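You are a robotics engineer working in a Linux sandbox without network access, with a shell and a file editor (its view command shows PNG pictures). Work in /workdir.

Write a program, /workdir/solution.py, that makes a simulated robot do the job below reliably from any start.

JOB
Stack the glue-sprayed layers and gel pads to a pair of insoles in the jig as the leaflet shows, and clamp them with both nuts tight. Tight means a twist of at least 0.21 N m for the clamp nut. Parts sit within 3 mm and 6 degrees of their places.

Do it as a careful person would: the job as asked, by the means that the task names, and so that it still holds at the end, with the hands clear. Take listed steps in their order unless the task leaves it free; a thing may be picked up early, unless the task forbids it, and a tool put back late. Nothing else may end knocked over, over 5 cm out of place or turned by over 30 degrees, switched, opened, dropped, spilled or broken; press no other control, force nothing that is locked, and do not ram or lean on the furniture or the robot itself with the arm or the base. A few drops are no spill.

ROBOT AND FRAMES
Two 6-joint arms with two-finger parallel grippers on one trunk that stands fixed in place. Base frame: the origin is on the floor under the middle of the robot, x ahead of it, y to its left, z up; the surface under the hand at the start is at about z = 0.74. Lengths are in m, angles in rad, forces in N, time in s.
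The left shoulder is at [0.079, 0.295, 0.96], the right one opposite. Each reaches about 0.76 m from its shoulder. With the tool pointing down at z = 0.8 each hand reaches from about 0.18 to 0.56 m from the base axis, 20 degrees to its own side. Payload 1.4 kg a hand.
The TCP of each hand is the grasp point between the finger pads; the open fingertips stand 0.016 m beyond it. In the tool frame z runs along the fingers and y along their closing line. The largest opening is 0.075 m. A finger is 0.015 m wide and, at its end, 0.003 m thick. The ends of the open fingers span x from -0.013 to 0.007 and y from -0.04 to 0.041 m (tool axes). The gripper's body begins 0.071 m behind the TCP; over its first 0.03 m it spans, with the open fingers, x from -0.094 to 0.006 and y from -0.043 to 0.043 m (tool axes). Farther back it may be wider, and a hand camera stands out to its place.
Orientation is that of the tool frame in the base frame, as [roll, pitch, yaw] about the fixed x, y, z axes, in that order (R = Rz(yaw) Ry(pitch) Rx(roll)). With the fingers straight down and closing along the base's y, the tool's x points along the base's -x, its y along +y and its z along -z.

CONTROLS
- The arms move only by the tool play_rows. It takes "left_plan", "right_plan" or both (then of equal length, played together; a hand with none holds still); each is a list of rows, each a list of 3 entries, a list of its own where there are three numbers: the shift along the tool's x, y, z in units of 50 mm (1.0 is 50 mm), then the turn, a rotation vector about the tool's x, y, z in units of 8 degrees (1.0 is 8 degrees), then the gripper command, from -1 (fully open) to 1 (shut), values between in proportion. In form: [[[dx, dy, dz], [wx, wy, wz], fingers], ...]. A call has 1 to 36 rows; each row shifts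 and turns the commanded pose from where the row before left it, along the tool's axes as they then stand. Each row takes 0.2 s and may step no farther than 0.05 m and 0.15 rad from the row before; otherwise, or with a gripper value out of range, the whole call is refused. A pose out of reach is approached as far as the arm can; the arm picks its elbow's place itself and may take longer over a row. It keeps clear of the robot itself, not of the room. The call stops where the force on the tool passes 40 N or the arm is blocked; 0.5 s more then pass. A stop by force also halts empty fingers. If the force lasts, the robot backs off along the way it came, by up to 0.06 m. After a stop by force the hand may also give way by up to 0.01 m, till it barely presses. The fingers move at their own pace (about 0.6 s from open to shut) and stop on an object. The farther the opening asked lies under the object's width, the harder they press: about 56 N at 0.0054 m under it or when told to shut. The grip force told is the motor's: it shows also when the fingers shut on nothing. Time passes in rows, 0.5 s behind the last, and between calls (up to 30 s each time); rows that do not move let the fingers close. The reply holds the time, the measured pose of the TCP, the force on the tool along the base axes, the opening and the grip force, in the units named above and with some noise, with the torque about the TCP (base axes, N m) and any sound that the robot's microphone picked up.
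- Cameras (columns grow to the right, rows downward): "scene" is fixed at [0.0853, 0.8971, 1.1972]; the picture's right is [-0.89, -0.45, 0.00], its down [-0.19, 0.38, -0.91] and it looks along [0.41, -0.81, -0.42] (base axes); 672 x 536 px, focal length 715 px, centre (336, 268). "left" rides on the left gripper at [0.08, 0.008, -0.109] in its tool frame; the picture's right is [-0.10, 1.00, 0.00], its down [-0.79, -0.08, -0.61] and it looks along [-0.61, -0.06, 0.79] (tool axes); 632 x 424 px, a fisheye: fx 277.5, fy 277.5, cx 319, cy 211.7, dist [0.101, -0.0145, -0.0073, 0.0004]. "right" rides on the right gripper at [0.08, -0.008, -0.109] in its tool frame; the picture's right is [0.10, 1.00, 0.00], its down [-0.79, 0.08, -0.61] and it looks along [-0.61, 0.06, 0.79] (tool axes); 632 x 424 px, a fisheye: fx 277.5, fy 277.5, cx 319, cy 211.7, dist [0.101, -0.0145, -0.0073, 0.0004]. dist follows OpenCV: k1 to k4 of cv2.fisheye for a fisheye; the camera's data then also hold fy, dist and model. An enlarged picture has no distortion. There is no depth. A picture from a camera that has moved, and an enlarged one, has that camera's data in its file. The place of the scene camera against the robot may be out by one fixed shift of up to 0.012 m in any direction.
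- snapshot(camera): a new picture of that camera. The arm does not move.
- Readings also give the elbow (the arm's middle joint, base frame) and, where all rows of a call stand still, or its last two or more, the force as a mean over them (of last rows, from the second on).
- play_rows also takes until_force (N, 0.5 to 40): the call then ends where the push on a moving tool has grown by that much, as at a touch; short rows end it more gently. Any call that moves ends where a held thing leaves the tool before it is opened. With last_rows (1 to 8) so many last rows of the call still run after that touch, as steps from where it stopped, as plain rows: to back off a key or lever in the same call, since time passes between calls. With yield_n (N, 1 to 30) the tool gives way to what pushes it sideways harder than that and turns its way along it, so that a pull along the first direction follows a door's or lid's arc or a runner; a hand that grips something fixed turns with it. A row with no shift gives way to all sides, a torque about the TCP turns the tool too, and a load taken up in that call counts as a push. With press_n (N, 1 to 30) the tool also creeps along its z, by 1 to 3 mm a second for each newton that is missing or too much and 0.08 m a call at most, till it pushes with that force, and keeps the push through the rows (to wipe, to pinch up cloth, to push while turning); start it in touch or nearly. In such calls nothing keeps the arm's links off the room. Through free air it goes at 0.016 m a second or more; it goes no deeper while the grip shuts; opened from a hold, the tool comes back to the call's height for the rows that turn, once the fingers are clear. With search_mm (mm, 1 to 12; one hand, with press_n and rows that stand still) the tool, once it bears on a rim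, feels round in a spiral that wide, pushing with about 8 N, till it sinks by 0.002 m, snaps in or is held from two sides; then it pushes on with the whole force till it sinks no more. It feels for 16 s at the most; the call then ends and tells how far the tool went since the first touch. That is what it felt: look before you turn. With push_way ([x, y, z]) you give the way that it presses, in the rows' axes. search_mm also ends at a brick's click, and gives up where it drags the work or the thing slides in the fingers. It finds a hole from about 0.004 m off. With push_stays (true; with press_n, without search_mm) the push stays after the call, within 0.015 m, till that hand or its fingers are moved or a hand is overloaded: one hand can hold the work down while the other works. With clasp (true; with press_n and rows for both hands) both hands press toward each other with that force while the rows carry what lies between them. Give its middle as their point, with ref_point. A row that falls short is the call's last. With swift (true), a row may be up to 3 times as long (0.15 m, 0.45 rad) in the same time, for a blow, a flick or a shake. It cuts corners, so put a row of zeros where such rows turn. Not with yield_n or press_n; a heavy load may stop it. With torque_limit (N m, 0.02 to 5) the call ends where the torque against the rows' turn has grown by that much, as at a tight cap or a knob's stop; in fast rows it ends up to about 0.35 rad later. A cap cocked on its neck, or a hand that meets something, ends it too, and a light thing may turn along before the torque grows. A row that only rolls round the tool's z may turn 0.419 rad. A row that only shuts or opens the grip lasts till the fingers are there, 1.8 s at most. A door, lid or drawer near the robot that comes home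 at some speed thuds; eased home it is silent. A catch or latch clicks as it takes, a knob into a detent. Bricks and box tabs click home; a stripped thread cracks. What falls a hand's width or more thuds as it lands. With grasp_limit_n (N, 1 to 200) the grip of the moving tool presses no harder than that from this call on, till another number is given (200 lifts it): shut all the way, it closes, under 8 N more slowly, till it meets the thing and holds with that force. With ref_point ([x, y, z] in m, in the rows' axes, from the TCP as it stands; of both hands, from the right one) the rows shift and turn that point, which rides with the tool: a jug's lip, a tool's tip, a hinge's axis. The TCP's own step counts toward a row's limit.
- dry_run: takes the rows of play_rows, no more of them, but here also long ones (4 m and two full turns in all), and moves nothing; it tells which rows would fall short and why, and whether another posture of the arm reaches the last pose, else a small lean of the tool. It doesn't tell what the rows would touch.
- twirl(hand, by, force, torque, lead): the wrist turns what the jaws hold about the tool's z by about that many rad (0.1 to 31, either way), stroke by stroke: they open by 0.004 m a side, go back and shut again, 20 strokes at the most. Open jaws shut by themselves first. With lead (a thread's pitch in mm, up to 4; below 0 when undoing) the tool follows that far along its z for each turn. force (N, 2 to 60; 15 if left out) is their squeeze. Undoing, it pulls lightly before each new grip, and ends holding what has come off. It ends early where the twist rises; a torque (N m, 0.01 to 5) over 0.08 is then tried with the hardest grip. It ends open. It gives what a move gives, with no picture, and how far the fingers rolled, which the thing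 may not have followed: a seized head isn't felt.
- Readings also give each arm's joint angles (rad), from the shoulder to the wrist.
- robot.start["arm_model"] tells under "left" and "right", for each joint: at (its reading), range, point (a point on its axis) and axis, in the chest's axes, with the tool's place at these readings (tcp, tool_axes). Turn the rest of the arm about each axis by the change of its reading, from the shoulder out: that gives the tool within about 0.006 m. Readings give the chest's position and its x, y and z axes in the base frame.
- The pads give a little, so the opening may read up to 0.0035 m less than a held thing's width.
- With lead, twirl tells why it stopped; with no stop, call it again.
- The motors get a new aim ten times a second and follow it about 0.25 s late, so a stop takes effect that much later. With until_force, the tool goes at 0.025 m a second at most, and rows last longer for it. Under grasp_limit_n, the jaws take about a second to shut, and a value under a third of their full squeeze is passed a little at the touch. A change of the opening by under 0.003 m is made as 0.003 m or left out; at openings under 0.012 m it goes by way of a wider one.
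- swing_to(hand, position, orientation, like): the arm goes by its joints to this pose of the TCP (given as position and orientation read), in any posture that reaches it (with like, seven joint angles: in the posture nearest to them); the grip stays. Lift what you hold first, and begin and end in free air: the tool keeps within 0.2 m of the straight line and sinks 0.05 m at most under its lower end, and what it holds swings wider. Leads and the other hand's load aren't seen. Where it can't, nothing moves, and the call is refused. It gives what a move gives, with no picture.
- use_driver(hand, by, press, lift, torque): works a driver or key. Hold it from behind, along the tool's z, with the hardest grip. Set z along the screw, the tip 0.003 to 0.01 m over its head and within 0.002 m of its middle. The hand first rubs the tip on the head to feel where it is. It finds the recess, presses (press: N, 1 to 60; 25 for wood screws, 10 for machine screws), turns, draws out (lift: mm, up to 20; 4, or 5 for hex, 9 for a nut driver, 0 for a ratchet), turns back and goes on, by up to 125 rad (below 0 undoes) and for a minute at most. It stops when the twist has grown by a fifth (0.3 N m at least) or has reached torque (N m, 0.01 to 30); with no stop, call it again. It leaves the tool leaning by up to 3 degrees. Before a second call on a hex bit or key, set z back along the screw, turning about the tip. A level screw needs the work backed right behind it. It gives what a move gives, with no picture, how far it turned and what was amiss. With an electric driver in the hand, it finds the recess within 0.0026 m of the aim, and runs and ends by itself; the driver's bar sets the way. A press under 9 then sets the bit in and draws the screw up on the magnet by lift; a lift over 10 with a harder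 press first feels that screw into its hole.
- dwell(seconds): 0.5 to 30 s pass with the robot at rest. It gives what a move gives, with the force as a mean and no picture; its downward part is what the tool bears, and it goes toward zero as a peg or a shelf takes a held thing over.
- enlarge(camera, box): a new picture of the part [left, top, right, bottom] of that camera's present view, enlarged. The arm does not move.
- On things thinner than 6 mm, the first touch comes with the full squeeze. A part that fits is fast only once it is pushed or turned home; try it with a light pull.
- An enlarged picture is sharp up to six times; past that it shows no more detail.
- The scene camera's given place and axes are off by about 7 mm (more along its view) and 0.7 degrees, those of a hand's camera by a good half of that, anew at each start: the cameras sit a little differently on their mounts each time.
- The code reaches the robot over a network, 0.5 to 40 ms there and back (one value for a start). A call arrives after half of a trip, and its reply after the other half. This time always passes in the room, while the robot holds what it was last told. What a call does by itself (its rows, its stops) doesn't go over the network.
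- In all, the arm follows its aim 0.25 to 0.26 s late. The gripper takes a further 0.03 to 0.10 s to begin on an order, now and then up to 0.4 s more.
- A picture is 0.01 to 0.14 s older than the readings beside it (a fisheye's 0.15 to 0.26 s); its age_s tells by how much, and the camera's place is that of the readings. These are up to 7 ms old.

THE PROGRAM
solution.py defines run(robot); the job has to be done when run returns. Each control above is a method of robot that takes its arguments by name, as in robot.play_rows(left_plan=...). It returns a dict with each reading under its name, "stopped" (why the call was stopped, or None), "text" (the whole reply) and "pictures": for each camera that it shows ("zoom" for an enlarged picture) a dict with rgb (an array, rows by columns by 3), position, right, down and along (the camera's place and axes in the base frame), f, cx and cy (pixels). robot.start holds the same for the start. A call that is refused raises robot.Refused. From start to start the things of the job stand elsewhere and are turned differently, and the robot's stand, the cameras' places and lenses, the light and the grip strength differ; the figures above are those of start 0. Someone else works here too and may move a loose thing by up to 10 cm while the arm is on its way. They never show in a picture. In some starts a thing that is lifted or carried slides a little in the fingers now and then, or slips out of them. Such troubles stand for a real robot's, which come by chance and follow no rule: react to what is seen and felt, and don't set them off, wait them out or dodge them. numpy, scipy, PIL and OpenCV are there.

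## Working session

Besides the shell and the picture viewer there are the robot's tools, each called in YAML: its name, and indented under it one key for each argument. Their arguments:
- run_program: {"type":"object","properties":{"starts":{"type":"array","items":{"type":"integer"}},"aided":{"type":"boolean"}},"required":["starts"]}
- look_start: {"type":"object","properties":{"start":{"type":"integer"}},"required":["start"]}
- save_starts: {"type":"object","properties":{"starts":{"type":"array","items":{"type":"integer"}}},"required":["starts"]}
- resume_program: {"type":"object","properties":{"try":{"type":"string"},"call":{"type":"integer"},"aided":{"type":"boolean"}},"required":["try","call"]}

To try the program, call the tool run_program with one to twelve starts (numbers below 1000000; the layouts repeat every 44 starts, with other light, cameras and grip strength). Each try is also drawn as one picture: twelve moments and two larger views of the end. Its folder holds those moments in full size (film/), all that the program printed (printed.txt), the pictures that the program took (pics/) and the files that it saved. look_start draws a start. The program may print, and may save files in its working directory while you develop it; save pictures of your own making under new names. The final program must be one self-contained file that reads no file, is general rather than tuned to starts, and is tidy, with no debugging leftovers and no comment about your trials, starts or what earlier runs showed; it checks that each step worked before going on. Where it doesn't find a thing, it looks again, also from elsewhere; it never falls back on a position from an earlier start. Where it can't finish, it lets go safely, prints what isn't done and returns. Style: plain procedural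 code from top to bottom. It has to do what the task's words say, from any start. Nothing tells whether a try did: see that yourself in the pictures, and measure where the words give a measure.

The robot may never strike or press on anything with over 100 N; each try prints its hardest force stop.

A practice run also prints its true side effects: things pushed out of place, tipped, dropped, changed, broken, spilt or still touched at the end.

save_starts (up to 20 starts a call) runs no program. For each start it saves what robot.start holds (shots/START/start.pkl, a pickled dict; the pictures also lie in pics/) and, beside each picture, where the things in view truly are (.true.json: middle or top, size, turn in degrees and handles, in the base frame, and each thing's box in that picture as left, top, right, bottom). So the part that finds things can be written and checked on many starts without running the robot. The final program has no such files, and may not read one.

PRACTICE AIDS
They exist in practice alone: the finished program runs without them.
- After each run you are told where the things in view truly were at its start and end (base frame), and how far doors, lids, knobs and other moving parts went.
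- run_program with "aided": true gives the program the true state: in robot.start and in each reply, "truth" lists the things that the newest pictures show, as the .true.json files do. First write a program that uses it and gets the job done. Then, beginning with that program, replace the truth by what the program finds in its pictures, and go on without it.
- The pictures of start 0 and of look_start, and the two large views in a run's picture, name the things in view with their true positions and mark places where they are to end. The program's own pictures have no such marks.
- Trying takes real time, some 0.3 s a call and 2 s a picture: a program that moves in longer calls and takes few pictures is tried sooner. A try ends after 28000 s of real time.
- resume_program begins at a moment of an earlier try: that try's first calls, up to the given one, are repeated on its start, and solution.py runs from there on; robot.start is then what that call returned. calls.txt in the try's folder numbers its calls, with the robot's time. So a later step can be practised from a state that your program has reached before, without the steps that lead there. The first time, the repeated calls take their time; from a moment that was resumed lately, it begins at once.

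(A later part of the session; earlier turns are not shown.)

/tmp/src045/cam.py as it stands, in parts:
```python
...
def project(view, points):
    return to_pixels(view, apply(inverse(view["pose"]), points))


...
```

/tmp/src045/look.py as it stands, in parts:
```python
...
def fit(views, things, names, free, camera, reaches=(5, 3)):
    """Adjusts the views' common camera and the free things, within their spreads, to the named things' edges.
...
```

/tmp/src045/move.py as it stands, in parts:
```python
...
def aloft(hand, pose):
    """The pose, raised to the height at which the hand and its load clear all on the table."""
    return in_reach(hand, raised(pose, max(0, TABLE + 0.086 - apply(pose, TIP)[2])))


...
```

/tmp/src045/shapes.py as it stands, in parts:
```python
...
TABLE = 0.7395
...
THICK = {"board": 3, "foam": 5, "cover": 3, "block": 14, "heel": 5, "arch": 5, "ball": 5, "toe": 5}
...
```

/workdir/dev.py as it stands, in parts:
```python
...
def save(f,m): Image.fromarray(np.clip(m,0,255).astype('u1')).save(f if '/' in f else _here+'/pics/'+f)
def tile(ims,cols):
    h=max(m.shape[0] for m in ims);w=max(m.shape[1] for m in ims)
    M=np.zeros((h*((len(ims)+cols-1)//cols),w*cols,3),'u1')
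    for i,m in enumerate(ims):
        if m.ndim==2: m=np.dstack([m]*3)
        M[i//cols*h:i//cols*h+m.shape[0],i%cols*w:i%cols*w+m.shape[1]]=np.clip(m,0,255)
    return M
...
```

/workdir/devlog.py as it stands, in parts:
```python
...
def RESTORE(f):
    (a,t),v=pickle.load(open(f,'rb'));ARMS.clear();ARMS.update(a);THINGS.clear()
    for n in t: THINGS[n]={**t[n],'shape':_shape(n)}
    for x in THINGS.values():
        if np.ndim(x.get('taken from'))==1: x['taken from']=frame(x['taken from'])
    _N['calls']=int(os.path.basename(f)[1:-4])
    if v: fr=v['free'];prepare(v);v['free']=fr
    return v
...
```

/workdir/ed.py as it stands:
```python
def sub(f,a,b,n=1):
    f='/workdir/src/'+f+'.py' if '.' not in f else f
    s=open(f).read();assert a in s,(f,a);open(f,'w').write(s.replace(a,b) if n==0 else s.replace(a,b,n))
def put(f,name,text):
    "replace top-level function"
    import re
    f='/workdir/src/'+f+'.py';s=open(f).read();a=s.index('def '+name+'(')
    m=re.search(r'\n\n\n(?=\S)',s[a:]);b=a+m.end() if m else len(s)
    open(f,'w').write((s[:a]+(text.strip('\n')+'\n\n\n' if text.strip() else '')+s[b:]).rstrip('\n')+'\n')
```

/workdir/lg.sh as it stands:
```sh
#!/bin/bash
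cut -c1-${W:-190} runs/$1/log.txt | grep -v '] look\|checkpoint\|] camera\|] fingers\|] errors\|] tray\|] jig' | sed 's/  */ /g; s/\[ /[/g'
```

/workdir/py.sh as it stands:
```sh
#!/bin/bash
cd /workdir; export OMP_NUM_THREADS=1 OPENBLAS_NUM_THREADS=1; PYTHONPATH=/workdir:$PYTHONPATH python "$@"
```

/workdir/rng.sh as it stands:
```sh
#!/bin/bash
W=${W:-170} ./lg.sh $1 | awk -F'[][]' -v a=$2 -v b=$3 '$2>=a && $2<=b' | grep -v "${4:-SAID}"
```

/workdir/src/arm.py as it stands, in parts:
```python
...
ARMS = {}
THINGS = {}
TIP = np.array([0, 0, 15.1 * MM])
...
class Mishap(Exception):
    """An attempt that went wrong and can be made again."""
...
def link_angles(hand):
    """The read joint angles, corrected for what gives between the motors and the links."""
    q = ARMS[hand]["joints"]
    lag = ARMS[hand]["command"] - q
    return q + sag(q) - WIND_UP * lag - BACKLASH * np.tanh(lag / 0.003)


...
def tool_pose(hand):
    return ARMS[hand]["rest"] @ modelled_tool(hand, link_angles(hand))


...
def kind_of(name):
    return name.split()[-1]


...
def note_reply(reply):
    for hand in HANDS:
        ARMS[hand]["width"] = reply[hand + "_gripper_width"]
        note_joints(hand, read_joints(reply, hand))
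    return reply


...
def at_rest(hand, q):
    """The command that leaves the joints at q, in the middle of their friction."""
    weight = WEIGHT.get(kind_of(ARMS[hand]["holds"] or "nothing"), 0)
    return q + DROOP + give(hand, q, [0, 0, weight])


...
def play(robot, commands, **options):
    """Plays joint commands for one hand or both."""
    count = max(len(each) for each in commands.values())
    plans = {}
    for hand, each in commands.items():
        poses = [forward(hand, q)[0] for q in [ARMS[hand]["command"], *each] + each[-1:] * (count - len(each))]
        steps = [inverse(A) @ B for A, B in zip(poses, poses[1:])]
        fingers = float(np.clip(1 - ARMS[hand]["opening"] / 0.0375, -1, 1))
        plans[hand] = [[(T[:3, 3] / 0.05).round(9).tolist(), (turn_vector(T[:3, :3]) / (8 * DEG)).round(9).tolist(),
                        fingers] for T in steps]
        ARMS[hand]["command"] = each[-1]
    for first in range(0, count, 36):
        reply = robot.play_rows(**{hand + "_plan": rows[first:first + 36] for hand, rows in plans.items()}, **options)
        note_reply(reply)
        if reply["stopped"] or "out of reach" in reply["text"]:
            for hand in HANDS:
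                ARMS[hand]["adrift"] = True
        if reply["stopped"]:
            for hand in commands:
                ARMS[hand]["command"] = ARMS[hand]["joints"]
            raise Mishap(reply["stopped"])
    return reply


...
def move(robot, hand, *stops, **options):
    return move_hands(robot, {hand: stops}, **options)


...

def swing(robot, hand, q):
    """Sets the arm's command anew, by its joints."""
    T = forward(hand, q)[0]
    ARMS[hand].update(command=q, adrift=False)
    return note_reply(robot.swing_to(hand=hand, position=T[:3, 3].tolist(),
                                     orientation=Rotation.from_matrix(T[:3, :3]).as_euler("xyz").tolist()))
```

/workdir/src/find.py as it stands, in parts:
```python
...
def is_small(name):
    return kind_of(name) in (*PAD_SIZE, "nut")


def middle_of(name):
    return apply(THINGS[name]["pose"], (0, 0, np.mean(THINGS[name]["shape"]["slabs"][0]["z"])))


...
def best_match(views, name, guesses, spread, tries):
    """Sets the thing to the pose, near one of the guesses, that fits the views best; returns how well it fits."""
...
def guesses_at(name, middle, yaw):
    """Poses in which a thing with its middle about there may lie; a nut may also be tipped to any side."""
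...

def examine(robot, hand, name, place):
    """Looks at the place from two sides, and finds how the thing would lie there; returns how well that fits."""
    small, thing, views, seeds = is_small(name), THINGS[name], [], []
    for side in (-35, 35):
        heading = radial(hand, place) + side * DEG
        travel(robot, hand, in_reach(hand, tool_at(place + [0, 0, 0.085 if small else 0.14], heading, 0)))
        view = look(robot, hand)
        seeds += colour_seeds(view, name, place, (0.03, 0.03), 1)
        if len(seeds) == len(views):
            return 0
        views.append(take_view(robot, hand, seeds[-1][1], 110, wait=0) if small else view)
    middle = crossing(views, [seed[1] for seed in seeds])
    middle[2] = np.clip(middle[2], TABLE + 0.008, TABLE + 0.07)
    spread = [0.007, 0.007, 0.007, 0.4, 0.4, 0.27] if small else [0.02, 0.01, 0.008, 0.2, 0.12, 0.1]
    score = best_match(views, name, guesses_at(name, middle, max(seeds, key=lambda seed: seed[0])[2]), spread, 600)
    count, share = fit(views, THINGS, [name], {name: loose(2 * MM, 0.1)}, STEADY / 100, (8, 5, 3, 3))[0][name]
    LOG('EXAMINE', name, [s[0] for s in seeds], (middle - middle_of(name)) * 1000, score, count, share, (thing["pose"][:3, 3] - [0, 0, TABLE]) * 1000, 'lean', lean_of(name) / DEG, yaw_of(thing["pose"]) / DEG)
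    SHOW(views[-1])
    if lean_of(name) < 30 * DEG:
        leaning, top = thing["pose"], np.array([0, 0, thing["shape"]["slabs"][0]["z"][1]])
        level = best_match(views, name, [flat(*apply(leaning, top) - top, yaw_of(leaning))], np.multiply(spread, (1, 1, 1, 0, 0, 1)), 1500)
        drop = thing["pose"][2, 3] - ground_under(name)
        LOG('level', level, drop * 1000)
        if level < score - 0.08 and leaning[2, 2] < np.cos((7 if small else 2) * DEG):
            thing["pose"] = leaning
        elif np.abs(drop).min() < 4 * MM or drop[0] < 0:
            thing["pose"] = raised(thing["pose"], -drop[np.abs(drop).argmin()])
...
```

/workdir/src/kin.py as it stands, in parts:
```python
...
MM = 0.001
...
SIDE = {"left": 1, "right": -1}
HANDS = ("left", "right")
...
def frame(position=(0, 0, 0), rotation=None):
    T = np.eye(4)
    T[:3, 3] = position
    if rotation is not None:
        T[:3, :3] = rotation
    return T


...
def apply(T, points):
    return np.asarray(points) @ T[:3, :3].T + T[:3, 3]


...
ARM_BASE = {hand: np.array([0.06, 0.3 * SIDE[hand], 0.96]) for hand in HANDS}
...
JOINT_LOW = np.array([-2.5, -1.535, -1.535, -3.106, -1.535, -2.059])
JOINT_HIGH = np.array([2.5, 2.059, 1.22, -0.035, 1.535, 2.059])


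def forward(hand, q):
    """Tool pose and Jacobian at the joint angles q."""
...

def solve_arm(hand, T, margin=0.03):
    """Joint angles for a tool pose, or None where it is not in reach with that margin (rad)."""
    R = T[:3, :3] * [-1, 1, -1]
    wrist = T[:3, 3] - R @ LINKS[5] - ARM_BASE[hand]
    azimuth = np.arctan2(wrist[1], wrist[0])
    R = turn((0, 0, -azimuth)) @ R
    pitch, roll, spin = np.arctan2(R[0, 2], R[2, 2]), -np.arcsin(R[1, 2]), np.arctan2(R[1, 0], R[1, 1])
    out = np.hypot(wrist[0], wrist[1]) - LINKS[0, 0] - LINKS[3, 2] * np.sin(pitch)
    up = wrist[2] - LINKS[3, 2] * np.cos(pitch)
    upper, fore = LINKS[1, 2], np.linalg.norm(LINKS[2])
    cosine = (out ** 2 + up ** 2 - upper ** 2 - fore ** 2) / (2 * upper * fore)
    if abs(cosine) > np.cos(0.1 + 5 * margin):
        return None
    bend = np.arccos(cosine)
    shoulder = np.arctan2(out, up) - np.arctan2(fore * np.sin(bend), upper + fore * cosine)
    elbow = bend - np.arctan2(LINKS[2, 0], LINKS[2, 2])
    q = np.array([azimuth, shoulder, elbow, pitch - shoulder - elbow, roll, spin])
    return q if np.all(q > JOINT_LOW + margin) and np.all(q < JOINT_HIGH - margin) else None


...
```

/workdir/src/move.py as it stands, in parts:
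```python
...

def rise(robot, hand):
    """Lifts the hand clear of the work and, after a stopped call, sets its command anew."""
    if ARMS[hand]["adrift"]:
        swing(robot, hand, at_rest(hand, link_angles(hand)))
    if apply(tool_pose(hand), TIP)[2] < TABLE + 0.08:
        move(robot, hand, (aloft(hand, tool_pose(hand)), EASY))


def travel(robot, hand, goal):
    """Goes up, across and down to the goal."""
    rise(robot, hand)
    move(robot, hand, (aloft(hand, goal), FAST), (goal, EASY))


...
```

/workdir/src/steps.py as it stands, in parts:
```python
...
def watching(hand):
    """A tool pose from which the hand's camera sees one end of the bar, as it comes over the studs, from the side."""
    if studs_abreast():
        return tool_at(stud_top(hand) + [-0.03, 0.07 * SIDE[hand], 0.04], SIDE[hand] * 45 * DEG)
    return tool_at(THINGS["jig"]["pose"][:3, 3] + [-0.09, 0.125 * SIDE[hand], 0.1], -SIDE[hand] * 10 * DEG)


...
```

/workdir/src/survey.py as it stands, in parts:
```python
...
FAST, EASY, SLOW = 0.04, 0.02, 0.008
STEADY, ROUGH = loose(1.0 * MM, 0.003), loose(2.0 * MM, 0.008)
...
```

```bash
cd /workdir && for s in 33 27 15; do echo == $s; grep "TRUE \(bar\|left nut\|right nut\)\|TWISTS" runs/046_start$s/log.txt | tail -12 | python -c "
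import sys,re
for l in sys.stdin:
    if 'TWISTS' in l: print(l.strip()[:170]);continue
    print(' '.join(l.split()[:4]),*[m for m in re.findall(r'(right cover-1 \S+|right foam-1 \S+|right block-1 \S+|left cover\+1 \S+|bar[+-]. \S+|nut[+-]1 \S+)',l)])
" | sed 's/right /R/g; s/left /L/g'; done; ./rng.sh 046_start33 640 830 'settled\|SAID' | cut -c1-110 | tail -50
```

```text
== 33
[525] TRUE bar [0.516, Lcover+1 -0.9,53.0,23,0,0 Rfoam-1 -1.1,-53.0,19,0,0 Rcover-1 -1.1,-53.0,23,0,0 Rblock-1 -1.1,-52.0,32,0,0
[589] TRUE Lnut Lcover+1 0.1,53.0,23,0,0 Rfoam-1 -0.1,-53.0,19,0,0 Rcover-1 -1.1,-53.0,23,0,0 Rblock-1 -0.1,-52.0,32,0,0
[637] TRUE Rnut Lcover+1 -0.9,53.0,23,0,0 Rfoam-1 -0.1,-53.0,19,0,0 Rcover-1 -1.1,-53.0,23,0,0 Rblock-1 -0.1,-52.0,32,0,0
[681] TWISTS (0.24 0.11 0.00 -0.05 0.09 0.16 0.19 0.36 0.09)
[698] TWISTS (-0.17 0.13 0.30 0.18 0.13 0.29 0.37 0.38 0.09)
[720] TWISTS (0.12 0.26 0.21 0.17 0.27 0.28 0.33 0.29 0.32 0.36 0.38 0.38 0.39 0.08)
[736] TWISTS (0.12 0.32 0.62)
[737] TRUE Rnut Lcover+1 -0.9,52.0,23,0,0 Rfoam-1 1.9,-51.0,20,-1,0 Rcover-1 1.9,-51.0,24,-1,1 Rblock-1 1.9,-54.0,32,1,1
[794] TWISTS (0.27 0.49 0.63)
[795] TRUE Lnut Lcover+1 -0.9,53.0,23,0,0 Rfoam-1 1.9,-51.0,19,-1,0 Rcover-1 2.9,-50.0,23,-2,0 Rblock-1 1.9,-54.0,32,1,0
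[807] TWISTS (0.20 0.54 0.76)
[808] TRUE Rnut Lcover+1 -0.9,53.0,23,0,0 Rfoam-1 1.9,-51.0,19,-1,0 Rcover-1 2.9,-50.0,23,-2,0 Rblock-1 1.9,-54.0,32,1,0
== 27
[560] TRUE Rnut Lcover+1 1.1,52.0,23,1,0 Rfoam-1 -0.1,-52.0,19,1,0 Rcover-1 1.9,-53.0,23,1,0 Rblock-1 -0.1,-53.0,32,0,0
[616] TWISTS (0.16 0.30 0.45 0.52 0.41 0.15 0.32 0.43 0.44 0.49 0.10)
[639] TWISTS (0.14 0.15 0.05 0.17 0.29 0.32 0.43 0.37 0.42 0.52 0.34 0.31 0.35 0.32 0.06)
[655] TWISTS (0.11 0.08 0.01 0.11 0.13 0.06 0.14 0.08)
[685] TWISTS (0.03 0.15 0.17 0.19 0.25 0.32 0.35 0.33 0.34 0.35 0.29 0.37 0.42 0.53 0.48 0.22 0.46 0.27 0.44 0.27 0.54 0.16)
[710] TWISTS (0.19 0.37 0.23 0.31 0.46 0.44 0.47 0.52 0.26 0.46 0.44 0.54 0.36 0.41 0.46 0.51 0.63)
[711] TRUE Rnut Lcover+1 1.1,53.0,23,1,0 Rfoam-1 2.9,-50.0,20,-1,0 Rcover-1 2.9,-50.0,24,-1,1 Rblock-1 1.9,-52.0,32,2,1
[761] TWISTS (0.03 0.21 0.25 0.30 0.31 0.29 0.43 0.57)
[762] TRUE Lnut Lcover+1 1.1,52.0,23,1,0 Rfoam-1 2.9,-51.0,19,-1,0 Rcover-1 2.9,-50.0,23,-2,0 Rblock-1 1.9,-53.0,32,2,0
[779] TWISTS (0.16 0.42 0.51 0.44 0.37 0.27 0.26 0.06)
[801] TWISTS (0.15 0.42 0.47 0.48 0.41 0.34 0.25 0.20 0.20 0.27 0.37 0.36 0.55 0.71)
[802] TRUE Rnut Lcover+1 1.1,52.0,23,1,0 Rfoam-1 2.9,-51.0,19,-1,0 Rcover-1 2.9,-50.0,23,-2,0 Rblock-1 1.9,-53.0,32,2,0
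== 15
[72] TRUE bar [0.495,
[446] TRUE bar [0.481, Lcover+1 0.0,53.0,23,0,0 Rfoam-1 -1.0,-52.0,19,0,0 Rcover-1 0.0,-51.0,23,0,0 Rblock-1 -1.0,-51.0,32,1,0
[492] TRUE Lnut Lcover+1 0.0,52.0,23,0,0 Rfoam-1 -1.0,-53.0,19,0,0 Rcover-1 0.0,-52.0,23,0,0 Rblock-1 -1.0,-52.0,32,1,0
[542] TRUE Rnut Lcover+1 0.0,52.0,23,0,0 Rfoam-1 -1.0,-53.0,19,0,0 Rcover-1 0.0,-52.0,23,0,0 Rblock-1 -1.0,-52.0,32,1,0
[596] TWISTS (0.12 0.19 0.20 0.26 0.22 0.20 0.19 0.20 0.33 0.26 0.26 0.28 0.29 0.44 0.46 0.34 0.04)
[613] TWISTS (0.16 -0.10 0.07 0.13 -0.06 0.25 0.18 0.13)
[631] TWISTS (0.32 0.32 0.32 0.27 0.33 0.42 0.48 0.55 0.49 0.57)
[632] TRUE Rnut Lcover+1 0.0,53.0,23,0,0 Rfoam-1 0.0,-52.0,19,0,0 Rcover-1 2.0,-50.0,24,-1,1 Rblock-1 0.0,-52.0,32,1,1
[679] TWISTS (0.05 0.17 0.27 0.29 0.37 0.50 0.66)
[680] TRUE Lnut Lcover+1 1.0,53.0,23,0,0 Rfoam-1 0.0,-52.0,19,0,0 Rcover-1 2.0,-50.0,23,-1,0 Rblock-1 1.0,-52.0,32,1,0
[693] TWISTS (0.15 0.37 0.64)
[694] TRUE Rnut Lcover+1 1.0,53.0,23,0,0 Rfoam-1 0.0,-52.0,19,0,0 Rcover-1 2.0,-50.0,23,-1,0 Rblock-1 1.0,-52.0,32,1,0
[681] TWISTS (0.24 0.11 0.00 -0.05 0.09 0.16 0.19 0.36 0.09)
[688] NUT 130/0.88 [0.0 -0.2 45.9] [511 -38.3] -0.99 1.33 38.66
[698] TWISTS (-0.17 0.13 0.30 0.18 0.13 0.29 0.37 0.38 0.09)
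[705] NUT 125/0.94 [0.1 -0.2 46.1] [511 -38.4] -1.03 1.23 38.68
[720] TWISTS (0.12 0.26 0.21 0.17 0.27 0.28 0.33 0.29 0.32 0.36 0.38 0.38 0.39 0.08)
[723] stroke 27.50 [-4.3 -4.8 6.1] 0.19 [2.0 -0.8 -1.5]
[732] NUT 124/0.81 [0.1 -0.1 46.1] [511 -38.2] -0.93 1.11 38.62
[736] TWISTS (0.12 0.32 0.62)
[737] TRUE right nut [0.515, -0.041, 0.772] -91.00 left board+1 1.1,50.0,15,1,0 | left foam+1 -0.9,51.0,19,0,0
[742] NUT 151/0.71 [-0.8 0.1 50.9] [511 -38.9] -0.90 1.61 38.75
[745] NUT 158/0.80 [-0.1 0.1 50.4] [511 -39.4] -0.78 1.49 39.06
[748] stroke 27.00 [-6.7 0.4 1.1] 0.25 [4.2 0.7 -0.5]
[752] stroke 27.40 [-7.8 1.4 1.2] 0.25 [-0.8 0.8 -2.4]
[755] NUT 166/0.78 [-0.1 0.1 49.5] [511 -39.6] -0.70 1.24 38.86
[758] stroke 27.00 [-8.0 1.2 1.3] 0.28 [1.1 0.5 1.7]
[763] stroke 27.20 [-6.8 1.0 1.3] 0.08 [-0.3 0.2 -0.2]
[766] NUT 165/0.81 [-0.1 0.1 48.6] [511 -39.8] -0.72 0.88 38.61
[769] stroke 27.20 [-7.9 3.1 0.6] 0.21 [1.2 0.6 0.4]
[774] stroke 27.40 [-8.2 0.8 1.2] 0.21 [-0.9 0.3 -1.5]
[778] NUT 164/0.81 [-0.2 0.1 47.8] [511 -39.8] -0.68 0.67 38.25
[781] stroke 27.40 [-8.2 0.7 0.9] 0.22 [-0.3 0.7 -0.0]
[790] NUT 154/0.79 [-0.1 -0.0 47.5] [511 -39.6] -0.60 0.71 37.75
[794] TWISTS (0.27 0.49 0.63)
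[795] TRUE left nut [0.515, -0.041, 0.772] -91.00 left board+1 1.1,50.0,15,1,0 | left foam+1 -0.9,51.0,19,0,0 
[800] NUT 120/0.91 [-0.1 -0.0 46.9] [511 -38.6] -0.84 1.87 37.36
[803] NUT 123/0.89 [-0.0 -0.0 46.7] [511 -38.3] -0.88 2.09 37.50
[807] TWISTS (0.20 0.54 0.76)
[808] TRUE right nut [0.515, -0.041, 0.772] -91.00 left board+1 1.1,50.0,15,1,0 | left foam+1 -0.9,51.0,19,0,0
[812] FOLLOW jig 1512 0.50 [-1.3 -2.2 -0.0 -0.0 0.0 0.2]
[812] FOLLOW jig 1501 0.52 [-0.2 -1.8 -0.0 -0.0 0.0 0.4]
[817] haul left [14.0 -2.2 4.9] [4.0 -0.0 0.0] [-10.3 3.8 2.2]
[817] haul right [5.1 -3.5 -5.3] [4.0 -0.0 0.0] [-10.2 -1.6 7.6]
[818] haul left [30.0 -2.0 5.2] [5.4 -0.2 0.5] [-16.1 3.6 4.9]
[818] haul right [20.0 -3.8 -5.0] [4.5 -0.4 -0.5] [-15.0 -1.2 12.2]
[819] haul left [35.7 -3.8 4.1] [8.4 -0.4 1.0] [-20.4 5.2 6.4]
[819] haul right [-36.5 0.4 -20.4] [6.5 -0.7 -1.0] [-6.3 -2.8 1.7]
[820] haul left [28.9 -6.4 4.4] [12.0 -0.8 1.4] [-19.6 5.7 1.3]
[820] haul right [-15.9 0.5 -8.0] [2.9 -0.7 -2.0] [-4.1 -1.2 2.4]
[821] haul left [-97.3 18.4 -76.3] [14.0 -1.4 1.9] [-2.9 1.6 0.9]
[821] haul right [-7.4 -2.3 -8.4] [1.3 -0.6 -2.0] [-6.3 -0.6 5.5]
[822] haul left [-22.1 -2.7 -9.3] [4.3 0.4 -2.0] [-2.9 2.3 1.1]
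[822] haul right [2.6 -2.1 -8.1] [0.5 -0.9 -2.0] [-6.1 -0.6 8.7]
[823] haul left [-10.1 -1.8 -8.8] [2.1 0.1 -2.0] [-5.5 3.0 4.6]
[823] haul right [6.2 -2.2 -8.1] [0.8 -1.1 -2.0] [-5.7 0.1 9.2]
[824] haul left [-0.9 -0.3 -8.6] [1.1 -0.1 -2.0] [-8.3 4.2 7.0]
[824] haul right [8.6 0.1 -8.1] [1.4 -1.3 -2.0] [-9.6 -3.0 10.2]
[825] haul left [3.7 2.4 -8.5] [1.0 -0.1 -2.0] [-8.0 2.7 6.3]
[825] haul right [20.2 1.4 -7.8] [2.3 -1.3 -2.0] [-14.8 -2.1 13.0]
[826] haul left [1.2 2.6 -8.6] [1.3 0.1 -2.0] [-3.2 -0.2 7.6]
[826] haul right [8.4 5.8 -8.1] [4.3 -1.2 -2.0] [-12.6 -1.9 9.8]
```

```bash
cd /workdir && for s in runs/04[56]_*; do awk -v s=$s '/\] NUT/{h=$6; sub(/\]/,"",h); if(first){f=f" "h; first=0}} /\] wiggle|\] slip/{first=1} /checkpoint (left|right) nut/{if(h)o=o" "substr($4,1,1)":"h} END{if(o)print s,"first",f," |",o}' $s/log.txt; done | cut -c6-; grep "NUT" runs/046_start33/log.txt | awk '{printf "%s %s  ", $1,$6}'; cat > /tmp/a.py <<'EOF'
from dev import *
ims=[]
for k in (742,755,766,778,790,803):
    v=RESTORE('runs/046_start33/st/v%d.pkl'%k)
    p=project(v,middle_of(v['hand']+' nut')).astype(int)
    ims.append(cv2.resize((255*(v['rgb'][p[1]-45:p[1]+45,p[0]-45:p[0]+45]/255)**.75).astype('u1'),None,fx=4,fy=4,interpolation=cv2.INTER_CUBIC))
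save('a.png',tile(ims,3))
EOF
./py.sh /tmp/a.py
```

```text
045_start18 first  55.1 53.9  |  l:50.7 r:50.7 r:47.8 l:48.3 r:47.9
045_start2 first  54.2 54.1  |  l:50.4 r:49.7 r:47.0 l:48.6 r:47.1
045_start21 first  54.7 53.8  |  l:50.8 r:50.4 r:46.7 l:47.5 r:46.4
045_start4 first  54.3 54.4  |  l:50.5 r:50.2 r:47.8 l:46.6 r:47.9
045_start7 first  54.5 54.2  |  l:49.4 r:50.8 r:47.5
045_start8 first  54.4 54.6  |  l:50.1 r:50.4 r:48.1 l:46.7 r:47.3
046_start0 first  55.1 54.5  |  l:51.0 r:50.4 r:46.9 l:47.4 r:46.9
046_start15 first  53.7 54.2  |  l:49.7 r:50.2 r:46.7 l:47.0 r:47.6
046_start17 first  54.0 53.8  |  l:50.6 r:49.9 r:46.7 l:47.1 r:47.2
046_start27 first  54.1 52.2  |  l:50.1 r:49.9 r:46.2 l:46.8 r:47.2
046_start33 first  53.9 54.0  |  l:50.3 r:49.9 r:46.1 l:47.5 r:46.7
046_start6 first  53.9 52.9  |  l:49.5 r:50.2 r:46.4 l:47.4 r:45.1
046_start7 first  54.4 54.0  |  l:50.5 r:50.0 r:46.2 l:46.7 r:46.3
[550] 53.9]  [560] 53.3]  [570] 52.3]  [579] 51.3]  [589] 50.3]  [610] 54.0]  [619] 52.7]  [628] 51.2]  [637] 49.9]  [639] 49.8]  [649] 48.6]  [660] 47.3]  [671] 46.0]  [688] 45.9]  [705] 46.1]  [732] 46.1]  [742] 50.9]  [745] 50.4]  [755] 49.5]  [766] 48.6]  [778] 47.8]  [790] 47.5]  [800] 46.9]  [803] 46.7]  
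```

View /workdir/pics/a.png

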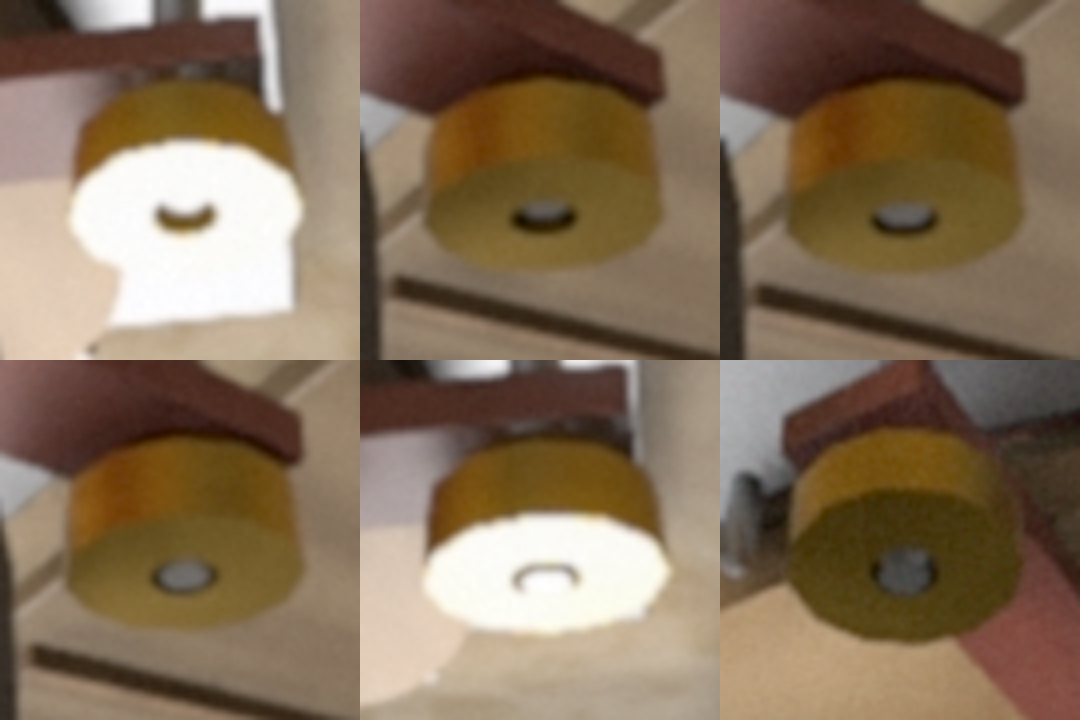

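```bash
cd /workdir && grep -n "FULL_TWIST =" /tmp/src045/steps.py; cat ed.py; cat mock.py; sed -n 1,30p src/kin.py; grep -n "^def " src/edges.py src/cam.py; sed -n '/^def search/,/^$/p' src/edges.py; sed -n '/^def search/,$p' src/edges.py | tail -32
```

```text
183:FULL_TWIST = 0.62
def sub(f,a,b,n=1):
    f='/workdir/src/'+f+'.py' if '.' not in f else f
    s=open(f).read();assert a in s,(f,a);open(f,'w').write(s.replace(a,b) if n==0 else s.replace(a,b,n))
def put(f,name,text):
    "replace top-level function"
    import re
    f='/workdir/src/'+f+'.py';s=open(f).read();a=s.index('def '+name+'(')
    m=re.search(r'\n\n\n(?=\S)',s[a:]);b=a+m.end() if m else len(s)
    open(f,'w').write((s[:a]+(text.strip('\n')+'\n\n\n' if text.strip() else '')+s[b:]).rstrip('\n')+'\n')
import dev,sys
from dev import *
G=dev.__dict__
class R:
    class Refused(Exception): pass
    def dwell(s,**k): return {}
def play_(robot,commands,**o):
    for h,c in commands.items(): ARMS[h]['command']=c[-1];note_joints(h,c[-1])
    return {h+k:[0,0,1] for h in HANDS for k in('_force','_moment')}
class Seen(dict):
    def __missing__(s,k): return (100,1.0)
def locate_(robot,hand,name):
    t=THINGS[name]
    if 'sought at' in t:
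        p=t.pop('sought at');j=HOME[0]
        t['pose']=t['taken from'] if 'taken from' in t else {'bar':flat(j[0]-0.15,j[1],TABLE,np.pi/2),'left nut':flat(j[0]-0.17,j[1]+0.135,TABLE),'right nut':flat(j[0]-0.19,j[1]-0.02,TABLE)}[name]
N={'strokes':0}
def nut_height_(robot,hand,name):
    THINGS[name].update(on='jig',pose=flat(*stud_top(hand)[:2],TABLE+0.047));N[hand]=np.round(np.array(stroke_range(hand))/DEG);return 47
def stroke_(robot,hand,name,heading,tilt,careful): circle(robot,hand,name,heading,tilt,0.26);return False
msgs=[];tilts=[]
def LOG_(*a):
    if a[0] in('MISHAP','UNFINISHED'): msgs.append(str(a[1]))
    if a[0]=='grasp': tilts.append('%s%s%d%s'%(a[1][0],a[1].split()[-1][:2],round(a[2]),'/%d'%round(a[3]) if a[3] else ''))
def flush_(robot,hand,name):
    THINGS[name].update(on=name.split()[0]+' foam',pose=seat(name));touching(hand,middle_of(name)+[0.016,0,0]);return True
G.update(play=play_,lead=lambda hand,path,loads=None,swift=False:list(path),at_rest=lambda h,q:q,sag=lambda q:0*q,trail=lambda q:0*q,note_reply=lambda r:r,
  look=lambda *a,**k:{'seen':Seen()},check_load=lambda *a,**k:None,watch_bar=lambda *a:None,locate=locate_,is_flush=flush_,nut_height=nut_height_,feels=lambda *a:True,
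  refind_jig=lambda r:None,LOG=LOG_,CHECK=lambda *a:None,stroke=stroke_,survey=lambda r:None,print=lambda *a:None)
HOME=[0]
cases=[(x,y,a) for a in eval(sys.argv[1]) for x,y in eval(sys.argv[2])]
for x,y,a in cases:
    THINGS.clear();msgs.clear();tilts.clear();HOME[0]=(x,y);N.clear()
    for h in HANDS:
        q=solve_arm(h,tool_at((0.35,0.3*SIDE[h],0.9)))
        ARMS[h]={"joints": q, "command": q, "way": np.zeros(6), "adrift": False, "width": 0.075, "opening": 0.075,"errors": np.zeros(18), "rest": np.eye(4),"holds":None}
        add_tray(h);shift_thing(h+' tray',frame((x+0.04-0.59,y-0.006*SIDE[h],0)))
    THINGS['jig']={'shape':jig_shape(),'pose':flat(x,y,TABLE,a*DEG),'on':None}
    G['run'](R())
    print(x,y,a,'FAIL '+str(list(dict.fromkeys(msgs))[:3]) if msgs else 'ok',N.get('left'),N.get('right'),' '.join(tilts) if len(sys.argv)>3 else '')
import time

import cv2
import numpy as np
from scipy.interpolate import CubicSpline
from scipy.spatial.transform import Rotation

MM = 0.001
DEG = np.pi / 180
SIDE = {"left": 1, "right": -1}
HANDS = ("left", "right")
OTHER = {"left": "right", "right": "left"}
RANDOM = np.random.default_rng(0)


# ---------------------------------------------------------------- frames

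def turn(vector):
    return cv2.Rodrigues(np.asarray(vector, float))[0]


def turn_vector(matrix):
    return Rotation.from_matrix(matrix).as_rotvec()


def frame(position=(0, 0, 0), rotation=None):
    T = np.eye(4)
    T[:3, 3] = position
    if rotation is not None:
        T[:3, :3] = rotation
src/edges.py:5:def model_edges(thing, eye):
src/edges.py:33:def depth_inside(part, xy):
src/edges.py:40:def hidden(points, eye, things):
src/edges.py:64:def in_sight(view, points, things):
src/edges.py:70:def visible_edges(view, things, names):
src/edges.py:78:def mask_hand(view, tool, width, margin):
src/edges.py:92:def prepare(view):
src/edges.py:106:def edge_distances(view):
src/edges.py:122:def match_scores(view, points, along, motions, width):
src/edges.py:135:def motions_about(pivot, steps):
src/edges.py:143:def search(views, things, names, pivot, spread, tries=1200):
src/edges.py:171:def find_edges(view, pixels, normals, line_width, reach):
src/edges.py:191:def measure(view, pose, rows, reach):
src/cam.py:5:def make_view(picture):
src/cam.py:14:def to_pixels(view, points):
src/cam.py:24:def project(view, points):
src/cam.py:28:def rays(view, pixels):
src/cam.py:40:def sample(image, pixels):
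def search(views, things, names, pivot, spread, tries=1200):
    """The common rigid motion of the named things, within the spread, that best fits the views."""
    samples = []
    for view in views:
        edges = visible_edges(view, things, names)
        points = np.vstack([apply(things[name]["pose"], rows[:, :3]) for name, rows in edges.items()])
        along = np.vstack([rows[:, 3:6] @ things[name]["pose"][:3, :3].T for name, rows in edges.items()])
        if len(points) >= 10:
            nearness = 1 / np.linalg.norm(points - view["pose"][:3, 3], axis=1)
            pick = RANDOM.choice(len(points), min(len(points), 260), replace=False, p=nearness / nearness.sum())
            samples.append((view, points[pick], along[pick]))
    if not samples:
        return np.eye(4), 0.0
    spread = np.asarray(spread, float)
    steps = np.vstack([np.zeros(6), RANDOM.uniform(-1, 1, (tries, 6)) * spread])
    scatter = 1.3 * tries ** (-1 / np.count_nonzero(spread))
    for width, keep in ((8, 40), (6, 25), (4, 15), (3, 8), (2, 5), (1.5, 3), (1.5, 1)):
        motions = motions_about(pivot, steps)
        scores = np.concatenate([
            np.average([match_scores(*s, some, width) for s in samples], 0, [len(s[1]) for s in samples])
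            for some in np.array_split(motions, 1 + len(motions) // 250)])
        best = steps[np.argsort(-scores)[:keep]]
        noise = RANDOM.normal(size=(400, 6)) * RANDOM.uniform(0.2, 1, (400, 1))
        steps = np.vstack([best, best[np.arange(400) % keep] + noise * spread * scatter])
        scatter *= 0.65
    return motions_about(pivot, best)[0], float(scores.max())

    profile = sum(sample(view["smooth"], line + k * sideways) for k in (-1, 0, 1)) / 3
    middle = np.arange(8, len(steps) - 8)
    slope = np.linalg.norm(profile[:, middle + 1] - profile[:, middle - 1], axis=2)
    grey, flank = profile.mean(2), np.clip(np.round(1.3 * line_width), 3, 8).astype(int)[:, None]
    trough = np.minimum(*[np.take_along_axis(grey, middle + k * flank, 1) for k in (-1, 1)]) - grey[:, middle]
    strength = np.where(line_width[:, None] > 0, 2 * trough, slope)
    strength = (strength[:, :-2] + 2 * strength[:, 1:-1] + strength[:, 2:]) / 4
    before, here, after = strength[:, :-2], strength[:, 1:-1], strength[:, 2:]
    peak = (here > before) & (here >= after) & (here > 0.8 + 1.5 * view["noise"])
    score = np.where(peak, np.sqrt(np.abs(here)) / (1 + (steps[10:-10] / (0.6 * reach)) ** 2), 0)
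    k = np.arange(len(pixels)), score.argmax(1)
    shift = 0.25 * (after[k] - before[k]) / np.maximum(2 * here[k] - before[k] - after[k], 1e-6)
    return steps[10:-10][k[1]] + np.clip(shift, -0.5, 0.5), score[k] > 0


def measure(view, pose, rows, reach):
    """Matches edge samples of a thing at a pose.

    Returns their points, the gradient of the offset by a point's shift, the offsets (NaN: no edge) and their spread.
    """
    points = apply(pose, rows[:, :3])
    pixels = project(view, points)
    gradient = (project(view, points[:, None] + 1e-5 * np.eye(3)) - pixels[:, None]) / 1e-5
    normals = unit(np.einsum("nk,nkj->nj", rows[:, 3:6] @ pose[:3, :3].T, gradient))[:, ::-1] * [1, -1]
    gradient = np.einsum("nkj,nj->nk", gradient, normals)
    scale = np.linalg.norm(gradient, axis=1)
    line_width = rows[:, 7] * 0.8 * MM * np.linalg.norm(np.cross(gradient, pose[:3, 2]), axis=1)
    offset, found = find_edges(view, pixels, normals, line_width, reach)
    twin = gradient @ pose[:3, 2] * rows[:, 6]
    twin = np.where(np.abs(twin) < 3.5, twin, 0)
    spread = np.sqrt(0.25 + (0.6 * twin) ** 2 + (scale * rows[:, 8]) ** 2)
    return points, gradient, np.where(found, offset - twin / 2, np.nan), spread
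```

```bash
cd /workdir && rm -rf /tmp/src046 && cp -r src /tmp/src046 && cat > /tmp/e.py <<'EOF'
from ed import *
sub('kin','''JOINT_HIGH = np.array([2.5, 2.059, 1.22, -0.035, 1.535, 2.059])
''','''JOINT_HIGH = np.array([2.5, 2.059, 1.22, -0.035, 1.535, 2.059])
HAND_CORNERS = np.array([(0, 0.04, 0), (0, -0.04, 0), (0.08, 0, -0.109), (-0.08, 0.04, -0.085), (-0.08, -0.04, -0.085)])
TRUNK_CORNER = np.array([0.165, 0.42, 0.83])
''')
sub('kin','''def solve_arm(hand, T, margin=0.03):''','''def meets_trunk(hand, T):
    corners = apply(T, HAND_CORNERS)
    return (np.linalg.norm(np.maximum(np.abs(corners) - TRUNK_CORNER, 0), axis=1).min() < 0.03
            or np.hypot(*(corners - ARM_BASE[hand]).T[:2]).min() < 0.09)


def solve_arm(hand, T, margin=0.03):''')
sub('kin','if abs(cosine) > np.cos(0.1 + 5 * margin):','if abs(cosine) > np.cos(0.1 + 5 * margin) or meets_trunk(hand, T):')
sub('arm','''        if reply["stopped"] or "out of reach" in reply["text"]:
            for hand in HANDS:
                ARMS[hand]["adrift"] = True
        if reply["stopped"]:
            for hand in commands:
                ARMS[hand]["command"] = ARMS[hand]["joints"]
            raise Mishap(reply["stopped"])
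''','''        if reply["stopped"] or "out of reach" in reply["text"]:
            for hand, arm in ARMS.items():
                arm.update(adrift=True, command=arm["joints" if hand in commands else "command"])
            raise Mishap(reply["stopped"] or "the arm fell short of a pose")
''')
put('arm','swing','''
def swing(robot, hand, q):
    """Sets the arm's command anew, by its joints."""
    T = forward(hand, q)[0]
    reply = robot.swing_to(hand=hand, position=T[:3, 3].tolist(),
                           orientation=Rotation.from_matrix(T[:3, :3]).as_euler("xyz").tolist())
    ARMS[hand].update(command=q, adrift=False)
    note_reply(reply)
''')
put('move','rise','''
def rise(robot, hand):
    """Lifts the hand clear of the work and, after a stopped call, sets its command anew."""
    if ARMS[hand]["adrift"]:
        try:
            swing(robot, hand, at_rest(hand, link_angles(hand)))
        except robot.Refused:
            move(robot, hand, (aloft(hand, tool_pose(hand)), EASY))
            move(robot, hand, (aloft(hand, frame((0.02, 0.05 * SIDE[hand], 0)) @ tool_pose(hand)), EASY))
            swing(robot, hand, at_rest(hand, link_angles(hand)))
    if apply(tool_pose(hand), TIP)[2] < TABLE + 0.08:
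        move(robot, hand, (aloft(hand, tool_pose(hand)), EASY))
''')
sub('steps','[-0.09, 0.125 * SIDE[hand], 0.1]','[-0.08, 0.16 * SIDE[hand], 0.1]')
# look-alikes
sub('find','''def examine(robot''','''def is_mistaken(name):
    """Whether the thing's pose is that of another, known thing with a like outline."""
    def outline(each):
        part = THINGS[each]["shape"]["slabs"][0]
        ends = [(x, 0, part["z"][1]) for x in (part["points"][:, 0].min(), part["points"][:, 0].max())]
        return apply(THINGS[each]["pose"], np.multiply(ends, (not is_small(each), 1, 1)))

    return any(np.abs(outline(other) - outline(name)).max() < 2.5 * MM + 2.5 * MM * (not is_small(name))
               for other in THINGS if other != name and kind_of(other) in THICK and THINGS[other]["on"] != "jig")


def examine(robot''')
sub('find','''    score = best_match(views, name, guesses_at(name, middle, max(seeds, key=lambda seed: seed[0])[2]), spread, 600)
''','''    best_match(views, name, guesses_at(name, middle, max(seeds, key=lambda seed: seed[0])[2]), spread, 600)
    for view in views:
        fit([view], THINGS, [name], {}, STEADY, (8, 5, 3))
    score = best_match(views, name, [thing["pose"]], np.multiply(spread, 0.4), 600)
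''')
EOF
echo
```

```text
(no output)
```

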